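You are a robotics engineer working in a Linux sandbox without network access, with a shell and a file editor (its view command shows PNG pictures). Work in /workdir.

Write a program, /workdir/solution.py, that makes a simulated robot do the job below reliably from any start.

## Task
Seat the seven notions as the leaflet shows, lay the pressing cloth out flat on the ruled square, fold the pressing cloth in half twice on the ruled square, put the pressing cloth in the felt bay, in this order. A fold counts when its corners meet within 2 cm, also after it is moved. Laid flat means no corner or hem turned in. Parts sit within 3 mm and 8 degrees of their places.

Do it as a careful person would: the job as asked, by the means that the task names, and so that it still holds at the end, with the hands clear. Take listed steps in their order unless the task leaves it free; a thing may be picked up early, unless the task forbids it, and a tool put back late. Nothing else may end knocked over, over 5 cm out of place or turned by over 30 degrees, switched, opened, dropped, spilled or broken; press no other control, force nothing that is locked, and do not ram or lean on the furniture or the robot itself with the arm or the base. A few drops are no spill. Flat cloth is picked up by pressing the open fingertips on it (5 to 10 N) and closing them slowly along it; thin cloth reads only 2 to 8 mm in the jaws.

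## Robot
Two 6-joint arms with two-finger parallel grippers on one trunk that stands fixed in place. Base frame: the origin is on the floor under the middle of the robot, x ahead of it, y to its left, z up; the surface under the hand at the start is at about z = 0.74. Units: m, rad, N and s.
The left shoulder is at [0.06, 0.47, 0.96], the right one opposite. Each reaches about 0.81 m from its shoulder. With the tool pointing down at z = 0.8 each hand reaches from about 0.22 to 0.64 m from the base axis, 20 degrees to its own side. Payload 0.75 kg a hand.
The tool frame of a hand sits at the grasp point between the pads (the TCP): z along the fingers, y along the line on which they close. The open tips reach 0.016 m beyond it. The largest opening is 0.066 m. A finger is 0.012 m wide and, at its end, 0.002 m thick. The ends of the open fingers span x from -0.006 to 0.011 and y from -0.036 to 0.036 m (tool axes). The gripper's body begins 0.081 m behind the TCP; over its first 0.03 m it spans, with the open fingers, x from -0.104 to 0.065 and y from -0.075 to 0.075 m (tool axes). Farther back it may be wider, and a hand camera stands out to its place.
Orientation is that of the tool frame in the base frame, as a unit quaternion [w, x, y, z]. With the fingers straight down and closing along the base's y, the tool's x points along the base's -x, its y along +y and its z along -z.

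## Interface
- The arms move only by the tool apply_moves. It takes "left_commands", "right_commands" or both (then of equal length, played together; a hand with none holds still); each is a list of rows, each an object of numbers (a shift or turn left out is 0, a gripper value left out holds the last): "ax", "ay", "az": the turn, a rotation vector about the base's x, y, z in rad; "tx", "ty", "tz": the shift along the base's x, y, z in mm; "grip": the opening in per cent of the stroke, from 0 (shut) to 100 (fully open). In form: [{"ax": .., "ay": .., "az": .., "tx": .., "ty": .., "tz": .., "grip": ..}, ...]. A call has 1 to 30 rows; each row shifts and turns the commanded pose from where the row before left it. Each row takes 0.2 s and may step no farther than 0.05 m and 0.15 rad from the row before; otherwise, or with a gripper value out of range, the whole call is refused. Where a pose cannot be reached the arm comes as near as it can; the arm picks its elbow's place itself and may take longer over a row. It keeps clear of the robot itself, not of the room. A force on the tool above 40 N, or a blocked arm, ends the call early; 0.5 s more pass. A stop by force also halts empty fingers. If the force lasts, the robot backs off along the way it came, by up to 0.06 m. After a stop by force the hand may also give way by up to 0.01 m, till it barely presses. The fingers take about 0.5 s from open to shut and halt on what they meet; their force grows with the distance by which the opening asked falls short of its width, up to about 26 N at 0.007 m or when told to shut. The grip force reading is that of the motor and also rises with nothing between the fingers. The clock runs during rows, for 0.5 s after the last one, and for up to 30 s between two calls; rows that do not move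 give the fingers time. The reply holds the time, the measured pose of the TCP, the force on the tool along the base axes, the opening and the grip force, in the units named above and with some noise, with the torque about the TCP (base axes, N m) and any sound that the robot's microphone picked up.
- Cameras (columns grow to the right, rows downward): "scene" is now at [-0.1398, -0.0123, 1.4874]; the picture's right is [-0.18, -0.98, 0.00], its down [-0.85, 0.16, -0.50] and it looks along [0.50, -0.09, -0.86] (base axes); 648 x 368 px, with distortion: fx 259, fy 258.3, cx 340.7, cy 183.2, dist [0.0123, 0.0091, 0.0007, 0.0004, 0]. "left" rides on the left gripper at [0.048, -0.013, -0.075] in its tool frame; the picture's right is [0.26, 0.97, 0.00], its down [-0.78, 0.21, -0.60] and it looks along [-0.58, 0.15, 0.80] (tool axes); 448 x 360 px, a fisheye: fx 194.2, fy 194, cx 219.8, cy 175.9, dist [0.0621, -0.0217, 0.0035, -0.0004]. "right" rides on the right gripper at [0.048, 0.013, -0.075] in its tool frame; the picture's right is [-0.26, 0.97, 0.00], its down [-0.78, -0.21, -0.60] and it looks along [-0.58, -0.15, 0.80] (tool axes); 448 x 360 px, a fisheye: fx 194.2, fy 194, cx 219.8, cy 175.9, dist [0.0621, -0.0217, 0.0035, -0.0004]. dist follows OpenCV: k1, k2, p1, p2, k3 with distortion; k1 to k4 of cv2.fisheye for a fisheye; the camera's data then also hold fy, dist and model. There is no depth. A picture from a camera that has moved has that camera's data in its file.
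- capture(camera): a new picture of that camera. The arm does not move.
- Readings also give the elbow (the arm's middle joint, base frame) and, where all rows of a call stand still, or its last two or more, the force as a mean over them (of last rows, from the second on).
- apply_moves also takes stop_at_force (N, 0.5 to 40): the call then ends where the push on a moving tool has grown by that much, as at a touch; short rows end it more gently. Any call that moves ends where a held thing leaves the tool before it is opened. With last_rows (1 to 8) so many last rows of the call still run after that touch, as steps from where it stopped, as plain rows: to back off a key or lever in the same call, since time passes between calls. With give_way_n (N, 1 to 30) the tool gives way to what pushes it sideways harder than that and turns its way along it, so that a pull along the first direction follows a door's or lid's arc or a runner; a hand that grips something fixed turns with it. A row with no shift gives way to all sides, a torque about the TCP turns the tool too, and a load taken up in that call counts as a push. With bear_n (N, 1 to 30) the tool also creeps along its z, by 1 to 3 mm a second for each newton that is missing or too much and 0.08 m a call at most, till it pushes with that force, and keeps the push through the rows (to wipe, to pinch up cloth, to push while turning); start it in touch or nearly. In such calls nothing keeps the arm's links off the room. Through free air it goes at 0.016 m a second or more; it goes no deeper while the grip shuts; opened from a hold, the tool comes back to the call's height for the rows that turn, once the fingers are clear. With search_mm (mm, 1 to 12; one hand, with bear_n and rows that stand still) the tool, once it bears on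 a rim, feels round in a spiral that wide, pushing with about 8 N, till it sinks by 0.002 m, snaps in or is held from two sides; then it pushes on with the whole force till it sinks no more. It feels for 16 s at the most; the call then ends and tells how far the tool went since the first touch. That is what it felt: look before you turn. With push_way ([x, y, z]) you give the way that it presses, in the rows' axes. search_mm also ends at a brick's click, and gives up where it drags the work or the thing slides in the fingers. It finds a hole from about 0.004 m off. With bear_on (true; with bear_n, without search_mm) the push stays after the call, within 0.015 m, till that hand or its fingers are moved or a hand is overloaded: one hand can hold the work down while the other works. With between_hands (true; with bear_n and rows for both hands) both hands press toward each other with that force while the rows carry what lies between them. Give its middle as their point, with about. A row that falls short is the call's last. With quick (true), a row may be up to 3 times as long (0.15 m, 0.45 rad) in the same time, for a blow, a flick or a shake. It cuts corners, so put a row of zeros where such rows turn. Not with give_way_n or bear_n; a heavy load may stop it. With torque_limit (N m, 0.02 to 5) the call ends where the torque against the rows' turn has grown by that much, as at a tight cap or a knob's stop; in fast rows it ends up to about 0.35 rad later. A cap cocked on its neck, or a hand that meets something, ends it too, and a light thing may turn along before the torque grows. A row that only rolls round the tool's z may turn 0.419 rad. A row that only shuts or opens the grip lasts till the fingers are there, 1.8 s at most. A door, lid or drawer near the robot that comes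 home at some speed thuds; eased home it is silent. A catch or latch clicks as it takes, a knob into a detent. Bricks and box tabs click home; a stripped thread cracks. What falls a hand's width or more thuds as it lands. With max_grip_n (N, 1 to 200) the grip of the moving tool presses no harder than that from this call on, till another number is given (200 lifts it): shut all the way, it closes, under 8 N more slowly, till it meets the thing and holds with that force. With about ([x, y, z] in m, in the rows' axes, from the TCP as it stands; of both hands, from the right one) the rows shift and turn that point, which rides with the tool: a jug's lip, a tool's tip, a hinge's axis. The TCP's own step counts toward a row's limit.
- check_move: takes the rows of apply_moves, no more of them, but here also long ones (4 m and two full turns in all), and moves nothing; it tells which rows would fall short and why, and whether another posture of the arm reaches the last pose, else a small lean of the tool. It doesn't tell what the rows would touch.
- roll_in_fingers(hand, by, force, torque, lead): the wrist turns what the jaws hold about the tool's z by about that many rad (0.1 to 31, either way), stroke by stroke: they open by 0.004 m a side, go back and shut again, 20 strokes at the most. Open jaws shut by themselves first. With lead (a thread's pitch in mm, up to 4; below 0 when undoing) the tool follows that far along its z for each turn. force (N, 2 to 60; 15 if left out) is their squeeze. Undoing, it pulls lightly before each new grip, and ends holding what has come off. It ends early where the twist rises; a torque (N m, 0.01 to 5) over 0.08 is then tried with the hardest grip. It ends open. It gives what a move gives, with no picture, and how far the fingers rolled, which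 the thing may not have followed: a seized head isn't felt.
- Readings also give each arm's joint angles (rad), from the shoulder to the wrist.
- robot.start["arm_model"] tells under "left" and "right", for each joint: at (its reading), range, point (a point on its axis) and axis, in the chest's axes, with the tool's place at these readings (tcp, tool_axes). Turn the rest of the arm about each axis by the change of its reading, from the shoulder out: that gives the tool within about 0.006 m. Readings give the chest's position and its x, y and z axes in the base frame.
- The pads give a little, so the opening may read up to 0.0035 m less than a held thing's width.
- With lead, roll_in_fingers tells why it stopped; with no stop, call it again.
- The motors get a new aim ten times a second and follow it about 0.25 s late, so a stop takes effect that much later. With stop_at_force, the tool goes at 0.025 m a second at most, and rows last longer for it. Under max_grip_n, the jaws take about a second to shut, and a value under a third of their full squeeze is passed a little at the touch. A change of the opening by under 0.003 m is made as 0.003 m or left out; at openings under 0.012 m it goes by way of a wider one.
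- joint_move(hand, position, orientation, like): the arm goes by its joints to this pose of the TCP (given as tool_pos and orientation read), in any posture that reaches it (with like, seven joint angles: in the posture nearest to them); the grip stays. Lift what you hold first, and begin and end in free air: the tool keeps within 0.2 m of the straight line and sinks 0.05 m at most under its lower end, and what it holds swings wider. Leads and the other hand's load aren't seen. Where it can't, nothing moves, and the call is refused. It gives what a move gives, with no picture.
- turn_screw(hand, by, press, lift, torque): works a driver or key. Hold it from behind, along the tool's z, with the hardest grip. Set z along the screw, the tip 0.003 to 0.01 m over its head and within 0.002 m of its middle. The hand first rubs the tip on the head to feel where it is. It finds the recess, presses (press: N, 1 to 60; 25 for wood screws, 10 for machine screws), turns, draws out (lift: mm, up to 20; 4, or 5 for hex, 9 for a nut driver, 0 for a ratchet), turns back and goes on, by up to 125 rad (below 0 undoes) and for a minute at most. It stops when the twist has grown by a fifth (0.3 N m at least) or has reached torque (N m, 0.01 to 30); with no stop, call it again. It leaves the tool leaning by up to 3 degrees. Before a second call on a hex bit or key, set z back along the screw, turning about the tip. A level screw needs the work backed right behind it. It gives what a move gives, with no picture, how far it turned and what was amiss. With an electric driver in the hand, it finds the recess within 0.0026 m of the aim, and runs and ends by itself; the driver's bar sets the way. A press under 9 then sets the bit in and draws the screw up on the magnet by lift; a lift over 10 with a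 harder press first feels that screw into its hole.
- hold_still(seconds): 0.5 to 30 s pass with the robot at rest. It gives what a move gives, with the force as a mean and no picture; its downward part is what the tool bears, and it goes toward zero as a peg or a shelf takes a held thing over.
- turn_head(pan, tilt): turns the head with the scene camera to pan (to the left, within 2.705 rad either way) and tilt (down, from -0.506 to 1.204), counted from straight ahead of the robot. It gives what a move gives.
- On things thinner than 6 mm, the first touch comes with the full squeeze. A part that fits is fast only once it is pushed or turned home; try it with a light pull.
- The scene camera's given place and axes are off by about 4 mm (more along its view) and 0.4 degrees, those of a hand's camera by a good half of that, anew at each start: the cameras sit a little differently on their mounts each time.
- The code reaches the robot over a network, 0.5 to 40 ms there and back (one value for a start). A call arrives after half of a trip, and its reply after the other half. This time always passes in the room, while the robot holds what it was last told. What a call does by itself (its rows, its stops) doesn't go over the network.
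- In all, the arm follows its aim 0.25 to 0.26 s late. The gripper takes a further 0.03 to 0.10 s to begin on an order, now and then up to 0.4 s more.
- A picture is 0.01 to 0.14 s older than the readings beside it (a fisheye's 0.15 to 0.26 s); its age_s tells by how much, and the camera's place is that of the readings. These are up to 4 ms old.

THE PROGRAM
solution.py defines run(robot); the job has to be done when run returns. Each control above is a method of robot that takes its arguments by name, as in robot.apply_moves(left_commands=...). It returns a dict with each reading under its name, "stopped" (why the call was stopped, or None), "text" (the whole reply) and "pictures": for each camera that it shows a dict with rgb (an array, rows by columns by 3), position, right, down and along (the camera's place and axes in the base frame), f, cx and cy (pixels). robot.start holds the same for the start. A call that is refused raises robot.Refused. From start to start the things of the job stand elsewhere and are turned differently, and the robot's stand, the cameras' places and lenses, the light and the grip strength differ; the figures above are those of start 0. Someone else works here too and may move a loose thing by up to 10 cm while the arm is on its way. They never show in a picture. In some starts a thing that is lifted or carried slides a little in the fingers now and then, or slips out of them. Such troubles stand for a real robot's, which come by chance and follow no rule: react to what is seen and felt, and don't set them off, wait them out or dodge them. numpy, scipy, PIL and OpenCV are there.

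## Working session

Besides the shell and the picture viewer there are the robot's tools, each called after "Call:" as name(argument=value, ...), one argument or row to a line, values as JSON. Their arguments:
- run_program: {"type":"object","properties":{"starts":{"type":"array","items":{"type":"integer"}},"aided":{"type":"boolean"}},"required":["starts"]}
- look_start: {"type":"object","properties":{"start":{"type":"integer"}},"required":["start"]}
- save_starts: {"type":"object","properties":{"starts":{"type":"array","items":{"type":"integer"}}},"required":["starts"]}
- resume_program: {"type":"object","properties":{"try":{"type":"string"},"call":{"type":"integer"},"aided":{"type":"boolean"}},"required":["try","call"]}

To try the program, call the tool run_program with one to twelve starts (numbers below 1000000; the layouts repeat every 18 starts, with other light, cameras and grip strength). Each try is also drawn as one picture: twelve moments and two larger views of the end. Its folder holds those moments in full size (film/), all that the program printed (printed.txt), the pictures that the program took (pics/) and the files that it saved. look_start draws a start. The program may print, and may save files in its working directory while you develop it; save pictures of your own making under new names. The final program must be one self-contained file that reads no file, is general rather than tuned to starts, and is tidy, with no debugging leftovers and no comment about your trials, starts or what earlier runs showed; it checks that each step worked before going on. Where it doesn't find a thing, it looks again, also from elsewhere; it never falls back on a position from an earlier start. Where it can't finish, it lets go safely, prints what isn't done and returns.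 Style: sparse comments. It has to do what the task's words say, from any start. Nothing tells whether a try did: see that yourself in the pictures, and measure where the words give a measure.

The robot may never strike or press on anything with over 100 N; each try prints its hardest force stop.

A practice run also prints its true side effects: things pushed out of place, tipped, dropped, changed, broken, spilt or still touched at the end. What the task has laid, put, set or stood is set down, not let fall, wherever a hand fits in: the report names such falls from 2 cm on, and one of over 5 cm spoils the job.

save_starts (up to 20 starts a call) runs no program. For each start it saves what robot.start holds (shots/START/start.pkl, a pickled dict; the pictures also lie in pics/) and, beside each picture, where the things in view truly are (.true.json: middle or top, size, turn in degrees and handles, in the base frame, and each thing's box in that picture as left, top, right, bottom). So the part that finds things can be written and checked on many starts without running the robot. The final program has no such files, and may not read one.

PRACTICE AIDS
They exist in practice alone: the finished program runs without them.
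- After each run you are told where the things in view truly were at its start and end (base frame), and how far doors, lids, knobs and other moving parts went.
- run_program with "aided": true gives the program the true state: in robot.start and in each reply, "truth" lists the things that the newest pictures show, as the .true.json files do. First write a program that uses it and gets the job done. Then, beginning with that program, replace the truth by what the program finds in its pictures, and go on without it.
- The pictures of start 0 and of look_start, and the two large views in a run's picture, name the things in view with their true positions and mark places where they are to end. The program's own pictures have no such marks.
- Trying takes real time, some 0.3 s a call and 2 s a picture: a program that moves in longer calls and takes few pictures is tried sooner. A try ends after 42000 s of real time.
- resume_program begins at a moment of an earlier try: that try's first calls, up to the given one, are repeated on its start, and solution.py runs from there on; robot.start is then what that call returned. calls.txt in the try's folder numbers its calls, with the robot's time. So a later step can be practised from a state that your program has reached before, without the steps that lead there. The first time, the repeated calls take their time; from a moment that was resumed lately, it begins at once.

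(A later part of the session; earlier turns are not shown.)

Call:
resume_program(
  try="118_start0",
  call=163,
  aided=true,
)

```text
start 0: the program ran to its end; ended at 408 s after 76 calls; force stops 0; side effects: none; picture: runs/119_start0/film.png
truly, at the start (base frame, m): blue cotton reel middle [0.363, 0.155, 0.764], turned 179.0 degrees; red cotton reel middle [0.37, 0.352, 0.764], turned -89.0 degrees; black cotton reel middle [0.392, 0.268, 0.764], turned 78.0 degrees; tailors thimble middle [0.297, 0.219, 0.755], turned 163.0 degrees; round tape measure middle [0.281, 0.357, 0.755], turned 74.0 degrees; little pincushion middle [0.293, 0.271, 0.763], turned -150.0 degrees; chalk pen middle [0.311, 0.174, 0.776], turned 47.0 degrees; pressing cloth middle [0.52, 0.341, 0.756], its own corners [[0.473, 0.446, 0.741], [0.46, 0.3, 0.74], [0.578, 0.287, 0.741], [0.589, 0.436, 0.741]], 30% lying open; ruled square top [0.4, -0.08, 0.74], turned -90.0 degrees; felt bay top [0.475, -0.415, 0.748], turned -90.0 degrees; pink notions tray middle [0.323, 0.255, 0.746], turned -89.0 degrees; patched orange t-shirt middle [0.756, 0.321, 0.778], its own corners (two of the hem, then the upper outer ends) [[0.786, 0.298, 0.745], [0.728, 0.309, 0.745], [0.661, 0.288, 0.745], [0.806, 0.364, 0.745]], the middle of its top edge [0.721, 0.325, 0.804], 17% lying open; mending basket middle [0.745, 0.315, 0.767], turned -90.0 degrees
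truly, at the end (base frame, m): blue cotton reel middle [0.363, 0.155, 0.764], turned 179.0 degrees; red cotton reel middle [0.37, 0.352, 0.764], turned -89.0 degrees; black cotton reel middle [0.392, 0.268, 0.764], turned 78.0 degrees; tailors thimble middle [0.297, 0.219, 0.755], turned 163.0 degrees; round tape measure middle [0.281, 0.357, 0.755], turned 74.0 degrees; little pincushion middle [0.293, 0.271, 0.763], turned -150.0 degrees; chalk pen middle [0.313, 0.176, 0.776], turned 60.0 degrees; pressing cloth middle [0.485, -0.042, 0.744], its own corners [[0.563, -0.113, 0.744], [0.552, -0.111, 0.741], [0.557, -0.097, 0.748], [0.554, -0.119, 0.746]], 27% lying open; ruled square top [0.4, -0.08, 0.74], turned -90.0 degrees; felt bay top [0.475, -0.415, 0.748], turned -90.0 degrees; wooden fitting tray middle [0.41, -0.415, 0.758], turned -90.0 degrees; pink notions tray middle [0.323, 0.255, 0.746], turned -89.0 degrees; folded blue t-shirt middle [0.705, -0.47, 0.771], turned -89.0 degrees
4 turned [[161, -32, 9], [151, -31, 1], [-148, -25, 1], [-138, -33, 1]] top z 15 [0.0, 0.0]
gaps {'01': (10, 13), '23': (13, 13)}
   open 0.52 area 0.514 [([-148, 118], 10), ([-149, -26], 4), ([160, -29], -6), ([150, 118], 0)]
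== call 4 t 305.1 turned
7 end_of_strip [[-148, 117], [-148, -30]]
18 pinch_edge True
22 raise_end [[161, -32, 10], [151, -31, 1], [-127, -26, 1], [-128, -32, 1]] top z 16 [44.1, 44.1]
      tips [[-98, 103, 54], [-99, -17, 56]] True
26 end_of_strip [[154, 117], [160, -31]]
29 end_of_strip [[-137, 116], [-131, -30]]
    39 settled False [[-115, 126, 4], [-111, -41, 4]]
44 in [[161, -32, 10], [151, -31, 1], [-127, -26, 1], [-128, -32, 1]] top z 16 [40.0, 40.0]
    46 settled True [[-115, 100, 5], [-112, -13, 4]]
51 in [[161, -32, 10], [151, -31, 1], [-127, -15, 1], [-129, -27, 12]] top z 20 [40.0, 40.0]
59 take [[161, -32, 10], [151, -31, 1], [-124, -19, 23], [-122, -35, 42]] top z 42 [1.7, 2.3]
      tips [[-117, 100, 28], [-111, -13, 30]] True
    63 settled False [[132, 99, 17], [140, -14, 10]]
68 in [[162, -31, 11], [152, -31, 1], [160, -4, 9], [148, -34, 26]] top z 30 [2.0, 2.3]
True
76 end [[163, -33, 4], [152, -31, 1], [157, -17, 8], [154, -39, 6]] top z 25 [15.7, 16.2]
gaps {'01': (11, 12), '02': (17, 18), '03': (11, 11), '12': (15, 16), '13': (8, 10), '23': (22, 22)}
   open 0.27 area 0.269 [([17, 116], 7), ([13, -39], 7), ([154, -31], -10), ([177, 118], 10)]
== call 76 t 407.6 end
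```

```bash
cd /workdir; python3 hw.py 119 held
```

```text
(no output)
```

View /workdir/view/a.png

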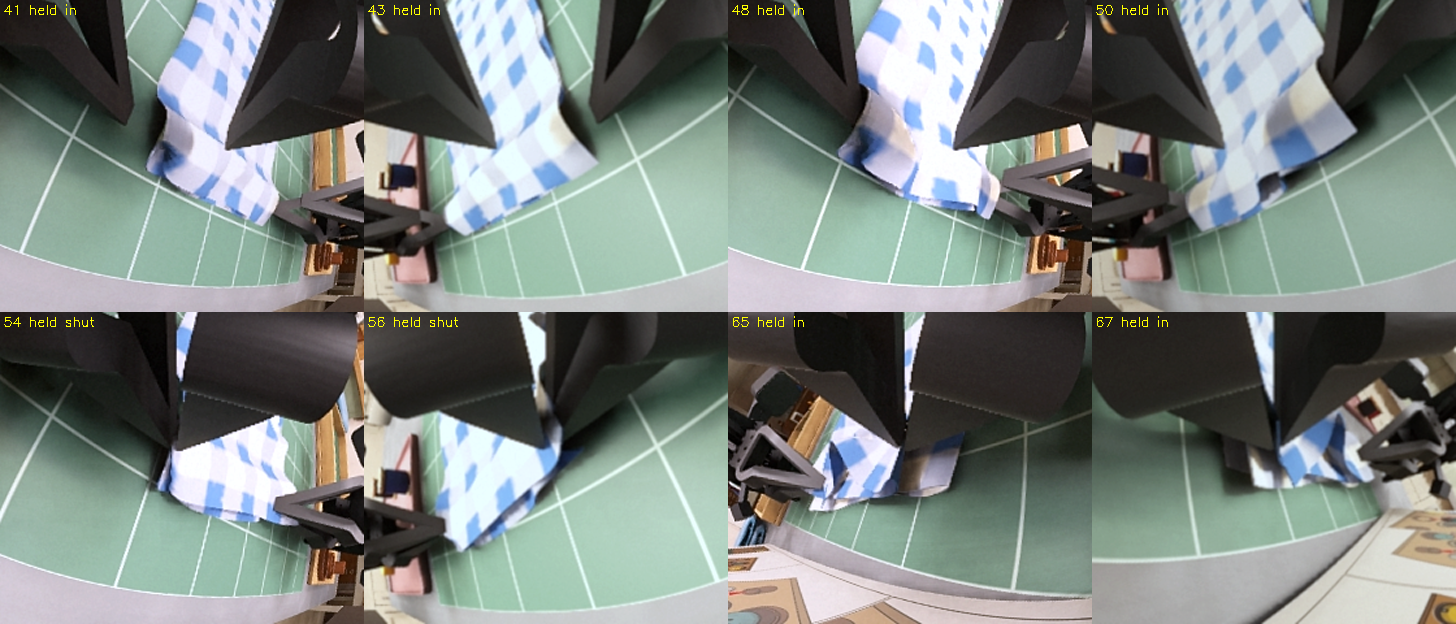

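```bash
cd /workdir; cp src/h_fold.py old/h_fold_page.py; cat > e67.py <<'P'
K=dict(bite=0.055,side=0.07,ys=-0.1,land=0.045,zend=0.012,arm='R',turn=0.115,opn=0.05); K.update(Q)
def body(robot):
    rig,L,R=resume(robot); m=rig.mat
    c=survey(rig).sheet(); brief('strip'); gaps(rig)
    inw=unit(c[0].p+c[3].p-c[1].p-c[2].p); ah=np.cross(inw,UP)
    g=c[2].p-ah*K['side']; cloth=look_down(rig,g,ah); hem=cloth.hem_near(g,inw); print('hem',mm(hem))
    pinch_edge(rig,{R:(hem,inw,bearing(ah))},K['bite'],K['bite']+0.009,0.0,0.15,8.0); rig.grip({R:0.0}); brief('shut'); gaps(rig); keep('held',rig.look(R))
    x=m.local(tip_of(R))[0]; Rr=tool_axes(0.0,[0.15,0]); n=0.3-K['bite']
    def at(y,z,dx=0): return Pose(m([x+dx,y,z])-Rr@[0,0,TIP],Rr)
    y0=m.local(tip_of(R))[1]; ys=K['ys']
    rig.move({R:[R.pose.shifted(UP*0.03),at(y0+0.04,0.15),at(y0+0.04,n+0.03),at(ys,n+0.03)]},0.015); rig.pause(1.0); brief('hang'); gaps(rig); keep('held',rig.look(R)); mark(rig,'hang')
    rig.move({R:[at(ys,n+0.008),at(ys+0.06,n-0.03),at(ys+0.12,n-0.08),at(ys+0.17,K['turn'])]},0.012); brief('half'); gaps(rig); keep('held',rig.look(R)); mark(rig,'half')
    C=own(rig); f=m.local(C[np.argsort(C[:,2])[:2]].mean(0)); ye=f[1]+K['land']; yf=ys+0.17; dx=f[0]-K['side']-x
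    rig.move({R:[at(yf+(ye-yf)*t,z,dx*t) for t,z in ((0.2,K['turn']-0.003),(0.55,0.085),(0.85,0.045),(1,K['zend']))]},0.01); brief('down'); print(mm(tip_of(R))); keep('held',rig.look(R))
    rig.let_go([R],K['opn'],5); lift(rig,R,by=0.08); keep('held',rig.look(R)); rig.park(R); brief('laid'); gaps(rig); mark(rig,'laid')
P
./p.sh e67.py 117 'Q=dict()'
```

```text
(no output)
```

Call:
resume_program(
  try="117_start0",
  call=146,
  aided=true,
)

```text
start 0: the program ran to its end; ended at 330 s after 38 calls; force stops 0; side effects: none; picture: runs/120_start0/film.png
truly, at the start (base frame, m): blue cotton reel middle [0.363, 0.155, 0.764], turned 179.0 degrees; red cotton reel middle [0.37, 0.352, 0.764], turned -89.0 degrees; black cotton reel middle [0.392, 0.268, 0.764], turned 78.0 degrees; tailors thimble middle [0.297, 0.219, 0.755], turned 163.0 degrees; round tape measure middle [0.281, 0.357, 0.755], turned 74.0 degrees; little pincushion middle [0.293, 0.271, 0.763], turned -150.0 degrees; chalk pen middle [0.311, 0.174, 0.776], turned 47.0 degrees; pressing cloth middle [0.52, 0.341, 0.756], its own corners [[0.473, 0.446, 0.741], [0.46, 0.3, 0.74], [0.578, 0.287, 0.741], [0.589, 0.436, 0.741]], 30% lying open; ruled square top [0.4, -0.08, 0.74], turned -90.0 degrees; felt bay top [0.475, -0.415, 0.748], turned -90.0 degrees; pink notions tray middle [0.323, 0.255, 0.746], turned -89.0 degrees; patched orange t-shirt middle [0.756, 0.321, 0.778], its own corners (two of the hem, then the upper outer ends) [[0.786, 0.298, 0.745], [0.728, 0.309, 0.745], [0.661, 0.288, 0.745], [0.806, 0.364, 0.745]], the middle of its top edge [0.721, 0.325, 0.804], 17% lying open; mending basket middle [0.745, 0.315, 0.767], turned -90.0 degrees
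truly, at the end (base frame, m): blue cotton reel middle [0.363, 0.155, 0.764], turned 179.0 degrees; red cotton reel middle [0.37, 0.352, 0.764], turned -89.0 degrees; black cotton reel middle [0.392, 0.268, 0.764], turned 78.0 degrees; tailors thimble middle [0.297, 0.219, 0.755], turned 163.0 degrees; round tape measure middle [0.281, 0.357, 0.755], turned 74.0 degrees; little pincushion middle [0.293, 0.271, 0.763], turned -150.0 degrees; chalk pen middle [0.311, 0.174, 0.776], turned 47.0 degrees; pressing cloth middle [0.346, -0.111, 0.748], its own corners [[0.427, -0.184, 0.741], [0.412, -0.184, 0.756], [0.376, -0.168, 0.743], [0.402, -0.17, 0.743]], 26% lying open; ruled square top [0.4, -0.08, 0.74], turned -90.0 degrees; felt bay top [0.475, -0.415, 0.748], turned -90.0 degrees; wooden fitting tray middle [0.41, -0.415, 0.758], turned -90.0 degrees; pink notions tray middle [0.323, 0.255, 0.746], turned -89.0 degrees; folded blue t-shirt middle [0.705, -0.47, 0.771], turned -89.0 degrees
4 strip [[21, 143, 9], [19, 132, 1], [12, -166, 1], [21, -155, 1]] top z 14 [29.6, 29.9]
gaps {'01': (11, 14), '23': (14, 14)}
hem [-55, -163, 0]
17 shut [[20, 143, 9], [19, 133, 1], [-30, -135, 8], [-2, -139, 1]] top z 27 [29.6, 2.3]
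gaps {'01': (10, 13), '23': (28, 29)}
22 hang [[12, -83, 7], [13, -108, 16], [-36, -134, 247], [-15, -146, 259]] top z 292 [29.6, 2.3]
gaps {'01': (25, 27), '23': (24, 27)}
== call 24 t 304.6 hang
26 half [[25, -102, 1], [12, -103, 16], [-33, 37, 90], [-13, 25, 102]] top z 136 [29.6, 2.3]
gaps {'01': (13, 20), '23': (23, 26)}
== call 28 t 311.1 half
30 down [[27, -103, 1], [12, -103, 17], [-25, -88, 3], [-3, -88, 3]] top z 40 [29.6, 2.3]
[-52, -59, 15]
38 laid [[27, -104, 1], [12, -104, 16], [-24, -88, 3], [2, -90, 3]] top z 38 [29.6, 50.2]
gaps {'01': (15, 21), '02': (53, 53), '03': (29, 29), '12': (39, 41), '13': (17, 22), '23': (26, 26)}
== call 38 t 330.2 laid
```

```bash
cd /workdir; ./v3.sh 120 1: held
```

```text
(no output)
```

View /workdir/view/a.png

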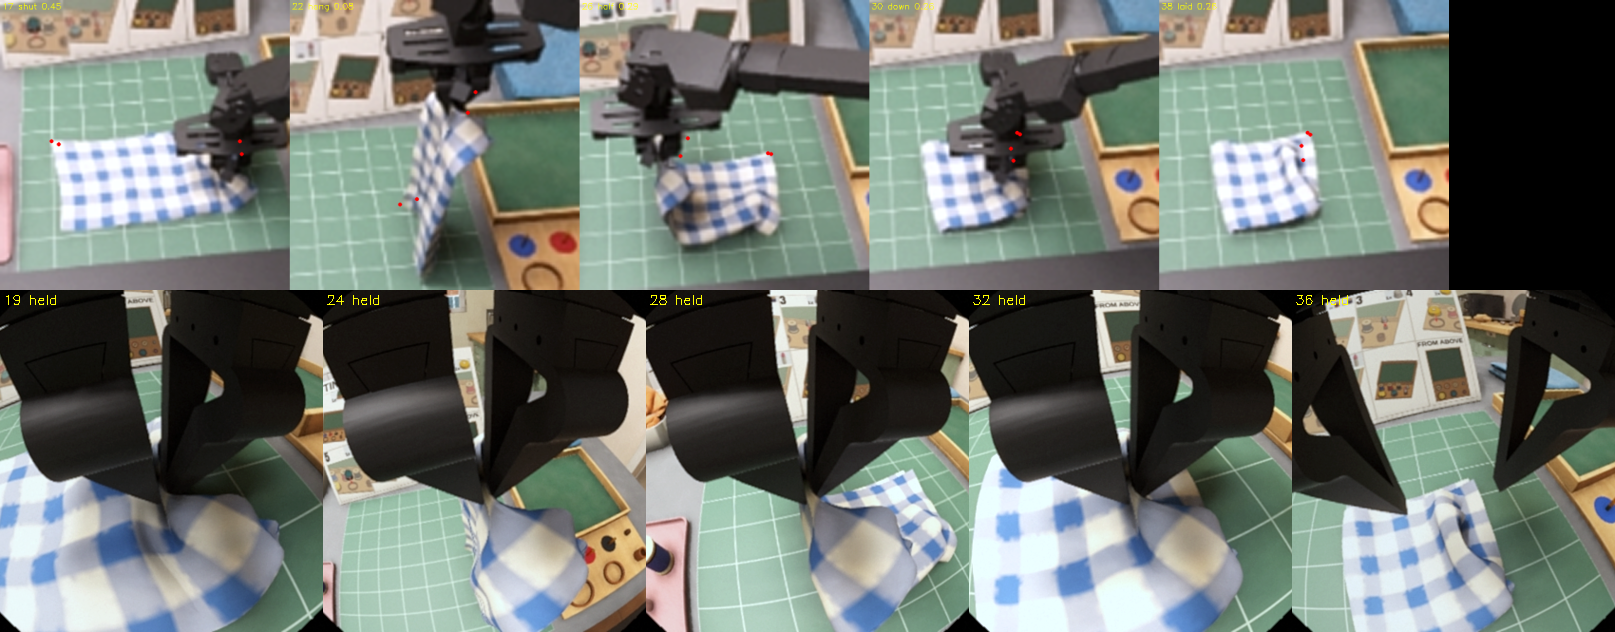

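```bash
cd /workdir; wc -l src/*.py; cat src/h_fold.py
```

```text
  269 src/a_geometry.py
  281 src/b_robot.py
  144 src/c_mat.py
  175 src/d_cloth_sight.py
  126 src/e_tray_sight.py
  144 src/f_notion_sight.py
  387 src/f_notions.py
  327 src/g_cloth.py
  240 src/h_fold.py
 2093 total
def apart(poses, width=0.0):
    a, b = poses.values()
    return min(clearance(a, width, hand_solids(b)), clearance(b, width, hand_solids(a)))


def lengthwise(corners):
    return unit(corners[2].p + corners[3].p - corners[0].p - corners[1].p)


class Crease:
    """Pinches up both ends of the middle line, lets the halves hang together and lays them down trailing."""

    WIDTH = 0.042
    DROP = 0.138

    def __init__(self, rig, left, right):
        self.rig = rig
        self.along = unit(at_height(right - left, 0))
        self.ahead = np.cross(UP, self.along)
        self.ends = {rig.left: at_height(left, TABLE), rig.right: at_height(right, TABLE)}
        self.finish = (rig.mat([max(0.285 - rig.mat.p[0], -0.125), 0, 0]) - (left + right) / 2) @ self.ahead
        self.start = (rig.mat([0.155, 0, 0]) - (left + right) / 2) @ self.ahead
        for least in np.arange(0.1, 0.7, 0.03):
            self.poses = {arm: self.astride(arm, least) for arm in rig.arms}
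            if apart(self.poses, OPENING) > 0.02:
                break

    def astride(self, arm, least):
        inward = arm.side * self.along
        poses = [touching(self.ends[arm] + 0.016 * inward, bearing(inward), lean) for lean in np.arange(least, 0.72, 0.03)]
        return next((pose for pose in poses if arm.reaches(pose, REACH)), poses[-1])

    def at(self, x, z, back=0.0):
        poses = {}
        for arm, pose in self.poses.items():
            tip = pose([0, 0, TIP]) + self.ahead * x + UP * z - arm.side * self.along * 0.002
            yaw, lean = yaw_and_lean(pose.R)
            for more in np.arange(0, 0.5, 0.02):
                R = tool_axes(yaw, lean + (more * heading(arm.outward(tip)) + back * self.ahead)[:2])
                poses[arm] = Pose(tip - R @ [0, 0, TIP], R)
                if arm.reaches(poses[arm]):
                    break
        return poses

    def carry(self, *stations):
        poses = [self.at(*station) for station in stations]
        return self.rig.move({arm: [station[arm] for station in poses] for arm in self.poses}, 0.012)

    def take(self):
        gather(self.rig, self.poses, self.WIDTH, 8.0)
        return self.carry((0, 0.03)) and all(map(holds_cloth, self.poses))

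    def lay(self):
        rig, drop = self.rig, self.DROP
        if not self.carry((0, drop + 0.02), (self.start, drop + 0.025, 0.38)):
            return False
        rig.pause(1.0)
        path = [(0.0, drop + 0.007), (0.4, drop - 0.011), (0.55, drop - 0.027), (0.71, 0.6 * drop), (0.86, 0.33 * drop),
                (0.96, 0.018), (1.0, 0.012)]
        done = self.carry(*[(self.start + (self.finish - self.start) * t, z, np.interp(t, [0.5, 1], [0.38, 0.2])) for t, z in path])
        rig.let_go(rig.arms, 0.03, 5)
        rig.move({arm: [arm.pose.shifted(UP * z - self.ahead * 0.012) for z in (0.04, 0.1)] for arm in rig.arms}, 0.015)
        return done


def first_fold(rig, corners):
    crease = Crease(rig, (corners[0].p + corners[3].p) / 2, (corners[1].p + corners[2].p) / 2)
    hover(rig, crease.poses)
    ends = []
    for arm, guess in crease.ends.items():
        cloth, inward = ClothMap(look_on_mat(rig, arm), rig.mat, 0.001), arm.side * crease.along
        hem = cloth.hem_near(guess, inward)
        if hem is None:
            return False
        ends.append(cloth.band_edge(hem, inward))
    crease = Crease(rig, *ends)
    return crease.take() and crease.lay()


def turn_strip(rig, corners):
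    """Turns the once folded cloth a quarter turn under two fingertips, so that its fold lies on the left."""
    goal = rig.mat([max(0.4 - rig.mat.p[0], -0.015), 0.04 + rig.cloth_y, 0])
    centre = at_height(np.mean([corner.p for corner in corners], 0), TABLE)
    angle = wrap(bearing(rig.mat.R[:, 0]) - bearing(corners[0].p + corners[3].p - corners[1].p - corners[2].p))
    paths = {}
    for arm, corner, middle in zip(rig.arms, corners, (0.6, 0.2)):
        spot = at_height(corner.p + np.array([0.04, 0.035]) @ corner.hems[::-arm.side], TABLE)
        paths[arm] = [fingertip(arm, centre + (goal - centre) * min(1, 1.6 * t)
                                + turn(UP * angle * t) @ (spot - centre) * (1 + 0.02 * min(1, 4 * t)),
                                arm.outward(spot) + angle * (t - middle)) for t in np.linspace(0, 1, 28)]
    return draw_along(rig, paths)


def pinch_edge(rig, spots, bite, opening, shut, lean, load):
    """Closes on hems from outside while the finger on the cloth stays put, which keeps the layers together.

    spots gives each hand its point on the hem, the direction into the cloth and its yaw.
    """
    def at(arm, width):
        p, inward, yaw = spots[arm]
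        return touching(at_height(p, TABLE) + inward * (bite + 0.004 * (1 - width / opening) - width / 2), yaw, lean)

    poses = {arm: at(arm, opening) for arm in spots}
    hover(rig, poses)
    for arm in spots:
        look_on_mat(rig, arm)
    widths = np.linspace(opening, shut, int((opening - shut) / 0.004) + 1)[1:]
    return press(rig, poses, dict.fromkeys(spots, opening), load) and rig.play(
        {arm: [at(arm, width) for width in widths] for arm in spots}, dict.fromkeys(spots, widths), load)


def look_down(rig, p, ahead, height=0.001):
    """The cloth round p as the right camera shows it from above."""
    rig.make_way(rig.right)
    spot = at_height(p, TABLE + 0.06) - ahead * np.clip(p[0] - 0.46, 0, 0.06)
    hover(rig, {rig.right: fingertip(rig.right, spot, bearing(ahead))})
    return ClothMap(look_on_mat(rig, rig.right), rig.mat, 0.001, height)


def end_of_strip(rig, left, right, inward, height=0.001):
    """The points of a strip's end at its left and right side."""
    ahead = inward * np.sign(inward @ rig.mat.R[:, 0])
    cloth, points = look_down(rig, (left + right) / 2, ahead, height), []
    for p, across in ((left, np.cross(ahead, UP)), (right, np.cross(UP, ahead))):
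        side = cloth.hem_near(p + 0.03 * inward, across, 0.012)
        hem = None if side is None else cloth.hem_near(side - 0.025 * inward + 0.016 * across, inward, 0.01)
        if hem is None:
            return None
        points.append(hem - 0.016 * across)
    return dict(zip(rig.arms, points))


class Page:
    """Takes the near end of the strip from both sides, with a finger under it, and turns it onto the far end."""

    WIDTH = 0.04
    FROM_END = 0.021
    DEPTH = 0.016
    ARCH = 0.024

    def __init__(self, rig, ahead):
        self.rig, self.ahead = rig, ahead
        self.inward = {arm: arm.side * np.cross(ahead, UP) for arm in rig.arms}

    def leaning(self, arm, tip, lean, width=0.0, page=0.0, swing=0.0):
        """The pose with the lower fingertip at tip, rolled over by the angle page and swung ahead."""
        R = turn(UP * arm.side * swing) @ tool_axes(bearing(self.ahead) + arm.side * page, lean * self.inward[arm][:2])
        return Pose(tip + R[:, 1] * np.sign(R[2, 1]) * width / 2 - R @ [0, 0, TIP], R)

    def raise_end(self, near):
        """Arches the end, which then stays clear of the mat."""
        rig = self.rig
        spots = {arm: (near[arm] + 0.014 * way, self.ahead, bearing(way)) for arm, way in self.inward.items()}
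        done = pinch_edge(rig, spots, 0.057, OPENING, self.ARCH, 0.55, 7.0)
        rig.move({arm: arm.pose.shifted(UP * 0.004) for arm in rig.arms}, 0.004)
        rig.let_go(rig.arms, self.ARCH + 0.02, 2)
        lift(rig, *rig.arms)
        return done

    def take(self, near):
        rig = self.rig

        def at(depth, z, width=self.WIDTH, lean=0.9):
            return {arm: self.leaning(arm, near[arm] + self.FROM_END * self.ahead + depth * way + UP * z, lean, width)
                    for arm, way in self.inward.items()}

        hover(rig, at(-0.02, 0), self.WIDTH)
        for arm in rig.arms:
            look_on_mat(rig, arm)
        rig.move(at(-0.016, 0.009), 0.02)
        rig.settle(at(-0.01, 0.0045), 0.001)
        for depth in (0.003, self.DEPTH):
            rig.move(at(depth, 0.0045), 0.004)
        rig.settle(at(self.DEPTH, 0.005), 0.003)
        widths = np.linspace(self.WIDTH, 0, 9)[1:]
        poses = [at(self.DEPTH, 0.005 + (self.WIDTH - width) * 0.15, width) for width in widths]
        rig.play({arm: [pose[arm] for pose in poses] for arm in rig.arms}, dict.fromkeys(rig.arms, widths))
        rig.grip(dict.fromkeys(rig.arms, 0.0))
        self.holds = {arm: at_height(tip_of(arm), TABLE) - near[arm] for arm in rig.arms}
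        return rig.move(at(self.DEPTH, 0.03, 0.0, 1.0), 0.008) and all(map(holds_cloth, rig.arms))

    def turn_onto(self, far):
        rig, paths, releases = self.rig, {}, {}
        widths = np.linspace(0, 0.016, 4)[1:]
        for arm, hold in self.holds.items():
            start = at_height(tip_of(arm), TABLE)
            end = far[arm] + hold - self.ahead * (2 * hold @ self.ahead) + UP * (0.018 if arm is rig.left else 0.013)
            swing = next((swing for swing in np.arange(0, 0.8, 0.05)
                          if arm.reaches(self.leaning(arm, end, 0.95, 0, np.pi, swing), REACH)), 0.8)
            pages = np.linspace(0, np.pi, 50)[1:]
            paths[arm] = [self.leaning(arm, start + (end - start) * t + UP * (0.03 * (1 - t) + 0.08 * np.sin(page)),
                                       1.0 - 0.05 * t + 0.2 * np.sin(page), 0, page, swing * t ** 2)
                          for page, t in zip(pages, (1 - np.cos(pages)) / 2)]
            releases[arm] = [self.leaning(arm, end, 0.95, width, np.pi, swing) for width in widths]
        done = rig.play(paths) and all(map(holds_cloth, rig.arms))
        rig.settle({arm: path[-1] for arm, path in paths.items()}, 0.002, 2)
        rig.play(releases, dict.fromkeys(rig.arms, widths))
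        rig.let_go(rig.arms, widths[-1], 1)
        rig.move({arm: [path[-1].shifted(shift) for shift in (0.03 * back + UP * 0.003, 0.04 * back + UP * 0.08)]
                  for arm, path in releases.items() for back in [-unit(at_height(arm.pose.R[:, 2], 0))]}, 0.008)
        rig.play({arm: [arm.true(arm.q * [1, 1, 1, 1, 1, 1 - t]) for t in np.linspace(0, 0.8, 18)] for arm in rig.arms})
        return done


def second_fold(rig, corners):
    ahead = lengthwise(corners)
    page = Page(rig, ahead)
    near = end_of_strip(rig, corners[0].p, corners[1].p, ahead)
    if near is None or not page.raise_end(near):
        return False
    far = end_of_strip(rig, *(p + CLOTH * ahead for p in near.values()), -ahead)
    near = end_of_strip(rig, *(p + 0.018 * ahead for p in near.values()), ahead, 0.011)
    return far is not None and near is not None and page.take(near) and page.turn_onto(far)


def stow(rig, corners):
    """Takes the folded cloth by its loose side and lays it trailing into the felt bay."""
    arm, ahead = rig.right, unit(corners[0].hems[1] + corners[1].hems[0])
    inward = np.cross(UP, ahead)
    cloth = look_down(rig, corners[1].p + 0.09 * ahead, ahead)
    hem = cloth.hem_near(corners[1].p + 0.095 * ahead, inward)
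    if hem is None:
        return False
    pinch_edge(rig, {arm: (hem, inward, bearing(ahead))}, 0.061, OPENING, 0.0, 0.25, 8.0)
    rig.grip({arm: 0.0})
    if not 0.0038 < arm.width < 0.012:
        return False
    start = arm.pose
    rig.move({arm: [start.shifted(UP * 0.03), start.shifted(UP * 0.19 + 0.02 * inward - 0.03 * ahead)]}, 0.012)

    def at(y, z):
        R = tool_axes(bearing(rig.tray.R[:, 0]), [0.1, 0])
        return Pose(rig.tray(BAY + [0.022, y, z]) - R @ [0, 0, TIP], R)

    rig.move({arm: [at(0.095, 0.2), at(0.095, 0.15)]}, 0.018)
    rig.pause(1.0)
    done = rig.move({arm: [at(0.095 - 0.135 * t, z) for t, z in ((0.3, 0.118), (0.5, 0.098), (0.7, 0.065), (0.88, 0.03), (1, 0.008))]}, 0.01)
    rig.let_go([arm], 0.045, 5)
    lift(rig, arm, by=0.08)
    return done
```

```bash
cd /workdir; cat src/g_cloth.py
```

```text
INSET = 0.022
HALF_HOLD = 0.125


def surroundings(rig):
    leaflet = rig.mat * Pose([MAT[0] / 2, 0, 0], turn([0, 0.35, 0]))
    return [PLATFORM, Solid(leaflet, [0, -0.24, 0], [0.05, 0.26, 0.29])] + rig.fixtures


def touching(p, yaw, lean):
    """The pose in which both fingertips touch the level of p, on either side of it."""
    R = tool_axes(yaw, lean * heading(yaw)[:2])
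    return Pose(p - R @ [0.001, 0, TIP] + UP * 0.005 * abs(np.sin(lean)), R)


def pinch_pose(arm, p, ridge, width, solids, stray=0.45):
    """The easiest pose that pinches up a ridge through p, with its cost; None if there is none."""
    ridge = arm.outward(p) + wrap(ridge - arm.outward(p), np.pi)
    options = sorted(((lean ** 2 + 3 * off ** 2 + 0.1 * (ridge + off - arm.outward(p)) ** 2, ridge + off, lean)
                      for off in np.linspace(-stray, stray, 7) for lean in np.radians(np.arange(-19, 39, 3.8))))
    for cost, yaw, lean in options:
        pose = touching(p, yaw, lean)
        if arm.reaches(pose) and clearance(pose, width, solids) > 0.005:
            pose.cost = cost
            return pose
    return None


def corner_pose(arm, corner, solids):
    return pinch_pose(arm, at_height(corner.p + INSET * corner.inward, TABLE), bearing(corner.inward), 0.05, solids)


def holds_cloth(arm):
    return 0.0007 < arm.width < 0.012


def press(rig, poses, widths, load=6.5):
    above = {arm: pose.shifted(UP * 0.008) for arm, pose in poses.items()}
    rig.move({arm: [pose.shifted(UP * 0.03), pose] for arm, pose in above.items()}, 0.02, widths)
    rig.settle(above, 0.0015, 4)
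    return rig.play({arm: [pose.shifted(UP * z) for z in (0.005, 0.002, 0, 0, 0)] for arm, pose in poses.items()},
                    loads=np.array([0, 0, 0, 0.5, 1]) * load)


def gather(rig, poses, width, load=6.5, pace=0.006):
    """Shuts the fingers along the cloth under pressure, which a stopped call takes off."""
    press(rig, poses, dict.fromkeys(poses, width), load)
    for _ in range(6):
        if rig.grip(dict.fromkeys(poses, 0.0), int(max(arm.width for arm in poses) / pace) + 1):
            return
        rig.play({arm: [arm.pose.shifted(UP * (pose.p[2] - arm.pose.p[2]))] * 2 for arm, pose in poses.items()}, loads=load)


def pinch(rig, poses, width, by=0.02):
    gather(rig, poses, width)
    rig.move({arm: arm.pose.shifted(UP * by) for arm in poses}, 0.008)
    return all(holds_cloth(arm) for arm in poses)


def survey(rig):
    rig.park(*rig.arms)
    rig.pause()
    return ClothMap(rig.scene(), rig.mat)


def hover(rig, poses, width=OPENING):
    """Takes the hands to where their cameras have these poses' fingertips in clear view."""
    routes = {}
    for arm, pose in poses.items():
        spot = pose.shifted(UP * 0.075)
        routes[arm] = [arm.pose.shifted(UP * np.clip(0.86 - arm.pose.p[2], 0, 0.2)), spot.shifted(UP * 0.05), spot]
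    rig.move(routes, 0.035, dict.fromkeys(poses, width))


def corner_near(rig, arm, p, within=0.03):
    corners = ClothMap(look_on_mat(rig, arm), rig.mat, 0.001).corners(p, within)
    return corners[0] if corners else None


def fingertip(arm, p, yaw=None):
    """The pose in which the shut fingers end at p."""
    lean = arm.lean_to_reach(p + UP * TIP) - np.clip((0.26 - p[0]) / 0.04, 0, 1) * np.array([0.25, 0])
    R = tool_axes(arm.outward(p) if yaw is None else yaw, lean)
    return Pose(p - R @ [0.001, 0, TIP] + UP * 0.005 * np.sin(length(lean)), R)


def can_touch(arm, p):
    return length(arm.lean_to_reach(p + UP * TIP)) < 0.6 and p[0] > 0.21


def put_finger(rig, arm, p, load=6.0):
    pose = fingertip(arm, p)
    rig.go(arm, [arm.pose.shifted(UP * np.clip(0.84 - arm.pose.p[2], 0, 0.2)), pose.shifted(UP * 0.08),
                 pose.shifted(UP * 0.03)], width=0.0, within=0.003)
    return rig.play({arm: [pose.shifted(UP * z) for z in (0.022, 0.012, 0.005, 0.001, 0, 0)]},
                    loads=np.array([0, 0, 0, 0, 0.5, 1]) * load)


def stroke(rig, arm, route, load=6.0, step=0.012):
    points = np.concatenate([np.linspace(a, b, int(length(b - a) / step) + 2)[1:] for a, b in zip(route, route[1:])])
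    poses = [fingertip(arm, p) for p in itertools.takewhile(lambda p: can_touch(arm, p), points)]
    return bool(poses) and rig.play({arm: poses}, loads=load)


def lift(rig, *arms, by=0.05):
    rig.move({arm: arm.pose.shifted(UP * by) for arm in arms}, 0.02)


def slide(rig, route):
    """Draws the cloth along under a fingertip, with the arm that gets farthest and pulls rather than pushes."""
    def ease(arm):
        points = np.linspace(route[0], route[-1], 12)
        reached = len(list(itertools.takewhile(lambda p: can_touch(arm, p), points)))
        return reached - length(arm.lean_to_reach(route[-1] + UP * TIP))

    arm = max(rig.arms, key=ease)
    if can_touch(arm, route[0]):
        rig.make_way(arm)
        if put_finger(rig, arm, route[0]):
            stroke(rig, arm, route)
        lift(rig, arm)


def shift_cloth(rig, local, shift):
    """Slides the cloth, known by points on it in the mat's frame, by its leading side."""
    across = np.abs((local - local.mean(0)) @ [shift[1], -shift[0]]) / length(shift)
    depth = local @ unit(shift)
    lane = across < max(0.03, across.min() + 0.01)
    start = local[lane & (depth > depth[lane].max() - 0.025)].mean(0) - 0.008 * unit(shift)
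    end = np.clip(start + shift, [-0.17, 2 * rig.cloth_y - 0.17], [0.16, 0.2])
    gate = [[0.09, 0.15]] if start[1] > 0.22 else []
    slide(rig, [rig.mat([x, y, 0]) for x, y in [start] + gate + [end]])


def bring_onto_mat(rig, middle, within):
    for _ in range(8):
        cloth = survey(rig)
        checks = find_checks(cloth.view, rig.mat)
        if checks is not None:
            local = rig.mat.local(checks)[:, :2]
            shift = np.add(middle, [0, rig.cloth_y]) - (local.min(0) + local.max(0)) / 2
            if length(shift) < within:
                return cloth
            shift_cloth(rig, local, shift * (1 + 0.015 / length(shift)))
    raise Failed("the cloth could not be brought onto the ruled square")


def held_at(rig, x, z, inward, half=HALF_HOLD):
    """Both hands with a hem, x ahead of the middle of the ruled square and z above it.

    inward is the angle from the x axis at which the diagonals run into the cloth from the held corners.
    """
    poses = {}
    for arm in rig.arms:
        p = rig.mat([x, rig.cloth_y + arm.side * half, z])
        lean = arm.lean_to_reach(p + UP * 0.01, REACH + 0.005)
        lean = lean if length(lean) > 0.25 else 0.25 * heading(arm.outward(p))[:2]
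        yaw = arm.outward(p) + np.clip(wrap(arm.twist - arm.side * inward - arm.outward(p)), -1.6, 1.6)
        R = tool_axes(yaw, lean)
        poses[arm] = Pose(p - R @ [0, 0, TIP - 0.004], R)
    return poses


def carry_hem(rig, stations, step=0.018):
    stations = [held_at(rig, *station) for station in stations]
    return rig.move({arm: [station[arm] for station in stations] for arm in rig.arms}, step)


def choose_pair(rig, corners):
    """Two neighbouring corners for the left and right hand, and the shift that brings both within reach."""
    solids, options = surroundings(rig), []
    shifts = sorted(lattice(*[np.arange(-0.09, 0.091, 0.03)] * 2, [0]), key=length)
    for pair in itertools.permutations(corners[:4], 2):
        a, b = pair
        if length(a.p - b.p) > CLOTH + 0.015 or a.p[1] < b.p[1] - 0.04:
            continue
        for shift in shifts:
            moved = [Corner(corner.p + shift, corner.hems) for corner in pair]
            if length(shift) and any((np.abs(rig.mat.local(c.p)[:2]) > MAT / 2 - 0.02).any() for c in moved):
                continue
            poses = [corner_pose(arm, corner, solids) for arm, corner in zip(rig.arms, moved)]
            if None not in poses:
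                cost = a.misfit + b.misfit + poses[0].cost + poses[1].cost + 0.7 * (not a.next_to(b)) + 6 * length(shift)
                options.append((cost, a, b, shift))
                break
    return min(options, key=lambda option: option[0])[1:] if options else None


def take_corner(rig, arm, corner, solids):
    for _ in range(4):
        pose = corner_pose(arm, corner, solids) or arm.over(at_height(corner.p, TABLE + TIP))
        hover(rig, {arm: pose})
        seen = corner_near(rig, arm, corner.p, 0.09)
        if seen is None:
            return False
        moved, corner = length(seen.p - corner.p), seen
        pose = corner_pose(arm, corner, solids)
        if moved > 0.035:
            continue
        if pose is None:
            return False
        if pinch(rig, {arm: pose}, 0.05):
            arm.twist = yaw_and_lean(pose.R)[0] - bearing(corner.inward)
            return True
    return False


def take_two_corners(rig, a, b):
    """Takes the corners one after the other; the first is lifted aside to make room for the other hand."""
    orders = []
    for (first, own), (second, other) in itertools.permutations(zip(rig.arms, (a, b))):
        aside = other.p + 0.235 * unit(unit(own.p - other.p) + [0, 1.2 * first.side, 0])
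        if length(a.p - b.p) > 0.235 and a.p[1] - b.p[1] > 0.19:
            aside = own.p
        orders.append((length(aside - rig.mat.p), first, own, aside, second, other))
    _, first, own, aside, second, other = min(orders, key=lambda order: order[0])
    if not take_corner(rig, first, own, surroundings(rig)):
        return False
    if aside is not own.p:
        yaw = yaw_and_lean(first.pose.R)[0]
        rig.move({first: [first.over(p + UP * 0.06, yaw) for p in (own.p, aside)]}, 0.015)
    return take_corner(rig, second, other, surroundings(rig) + hand_solids(first.pose)) and holds_cloth(first)


def cloth_place(rig):
    """Where the spread cloth is to lie: on the ruled square, with its corners in reach."""
    return rig.mat * flat_pose(max(0.412 - rig.mat.p[0], -0.008), rig.cloth_y, 0, 0)


def draw_along(rig, paths):
    """Presses shut fingertips on the cloth and takes it along these paths."""
    starts = {arm: path[0] for arm, path in paths.items()}
    if any(length(arm.pose.p - start.p) > 0.06 for arm, start in starts.items()):
        hover(rig, starts, 0.0)
    done = press(rig, starts, dict.fromkeys(starts, 0.0)) and rig.play(paths, loads=6.0)
    lift(rig, *paths)
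    return done


def lay_out(rig, way):
    """Lets the cloth hang from both hands and lays it down trailing, away from the robot if way is 1."""
    inward = np.pi / 2 + way * np.pi / 4
    start = max(0.21 - rig.mat.p[0], -0.24) if way > 0 else -0.16
    end = way * rig.mat.local(cloth_place(rig).p)[0] + 0.12
    x = np.clip(rig.mat.local((rig.left.pose.p + rig.right.pose.p) / 2)[0], -0.1, 0.05)
    if not carry_hem(rig, [(x, 0.12, inward, 0.12), (x, 0.315, inward), (way * start, 0.31, inward)]):
        return False
    rig.pause(1.0)
    path = [(0, 0.285), (0.07, 0.245), (0.14, 0.175), (0.2, 0.1), (0.245, 0.045), (0.28, 0.018), (end - start, 0.01)]
    return carry_hem(rig, [(way * (start + x), z, inward) for x, z in path], 0.014)


def spread_pinches(rig, way):
    """Lets go of the laid cloth and draws the two pinched corners apart."""
    ahead, left = way * rig.mat.R[:, 0], rig.mat.R[:, 1]
    spots = {arm: at_height(tip_of(arm), TABLE) - 0.012 * ahead for arm in rig.arms}
    rig.let_go(rig.arms, 0.03)
    lift(rig, *rig.arms)
    paths = {arm: [fingertip(arm, spot + t * 0.016 * arm.side * left) for t in np.linspace(0, 1, 7)] for arm, spot in spots.items()}
    rig.move({arm: path[0].shifted(UP * 0.045) for arm, path in paths.items()}, grips=dict.fromkeys(paths, 0.0))
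    draw_along(rig, paths)


def close_look(rig, arm, corner):
    """The corner as the hand's camera shows it from above."""
    hover(rig, {arm: fingertip(arm, corner.p + 0.01 * corner.inward)})
    return ClothMap(look_on_mat(rig, arm), rig.mat, 0.001).square_corner(corner) or corner


def sweep_out(rig, arm, corner, pin):
    """Brushes a corner that is turned over outward, while the other hand holds the cloth down."""
    other = rig.right if arm is rig.left else rig.left
    put_finger(rig, other, pin)
    start, end = (corner.p + depth * corner.inward + UP * 0.0035 for depth in (2 * corner.short + 0.025, 0.012))
    pose = fingertip(arm, start)
    rig.go(arm, [pose.shifted(UP * 0.06), pose.shifted(UP * 0.02), pose], 0.02, width=0.013, within=0.001)
    stroke(rig, arm, [start, end], 0, 0.005)
    rig.play({arm: [fingertip(arm, at_height(end, TABLE))] * 4}, loads=np.array([2, 5, 6, 6]))
    lift(rig, arm, other)
    rig.park(other)


def sides_of(corners):
    """The lengths of the near, right, far and left side."""
    return np.array([length(a.p - b.p) for a, b in zip(corners, corners[1:] + corners[:1])])


def smooth(rig):
    """The corners of the spread cloth once none is turned in; None if brushing does not get it flat."""
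    swept = np.zeros(4)
    while True:
        cloth = survey(rig)
        corners = cloth.sheet()
        if corners is None or cloth.area < 0.8 * CLOTH ** 2:
            return None
        for i in np.argsort([-corner.short for corner in corners]):
            arm, corner = rig.left if i in (0, 3) else rig.right, corners[i]
            if corner.short > 0.008:
                rig.make_way(arm)
                corner = close_look(rig, arm, corner)
            if corner.short > (0.007, 0.011, 0.013)[int(swept[i])]:
                break
        else:
            return corners if cloth.area > 0.93 * CLOTH ** 2 else None
        if swept[i] == 2:
            return None
        swept[i] += 1
        sweep_out(rig, arm, corner, (corners[3 - i].p + corners[i ^ 1].p * 2 + corners[i ^ 2].p * 3) / 6)


def hang_and_lay(rig):
    cloth = bring_onto_mat(rig, [-0.025, -0.02], 0.025)
    for _ in range(3):
        pair = choose_pair(rig, cloth.corners())
        if pair is None:
            return False
        a, b, shift = pair
        if not length(shift):
            break
        shift_cloth(rig, rig.mat.local(cloth.plan.points[cloth.mask])[:, :2], shift[:2] * 1.3)
        cloth = survey(rig)
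    way = 1 if np.cross(b.p - a.p, a.inward + b.inward)[2] < 0 else -1
    if not (take_two_corners(rig, a, b) and lay_out(rig, way)):
        rig.let_go(rig.arms, 0.03)
        return False
    spread_pinches(rig, way)
    return True
```

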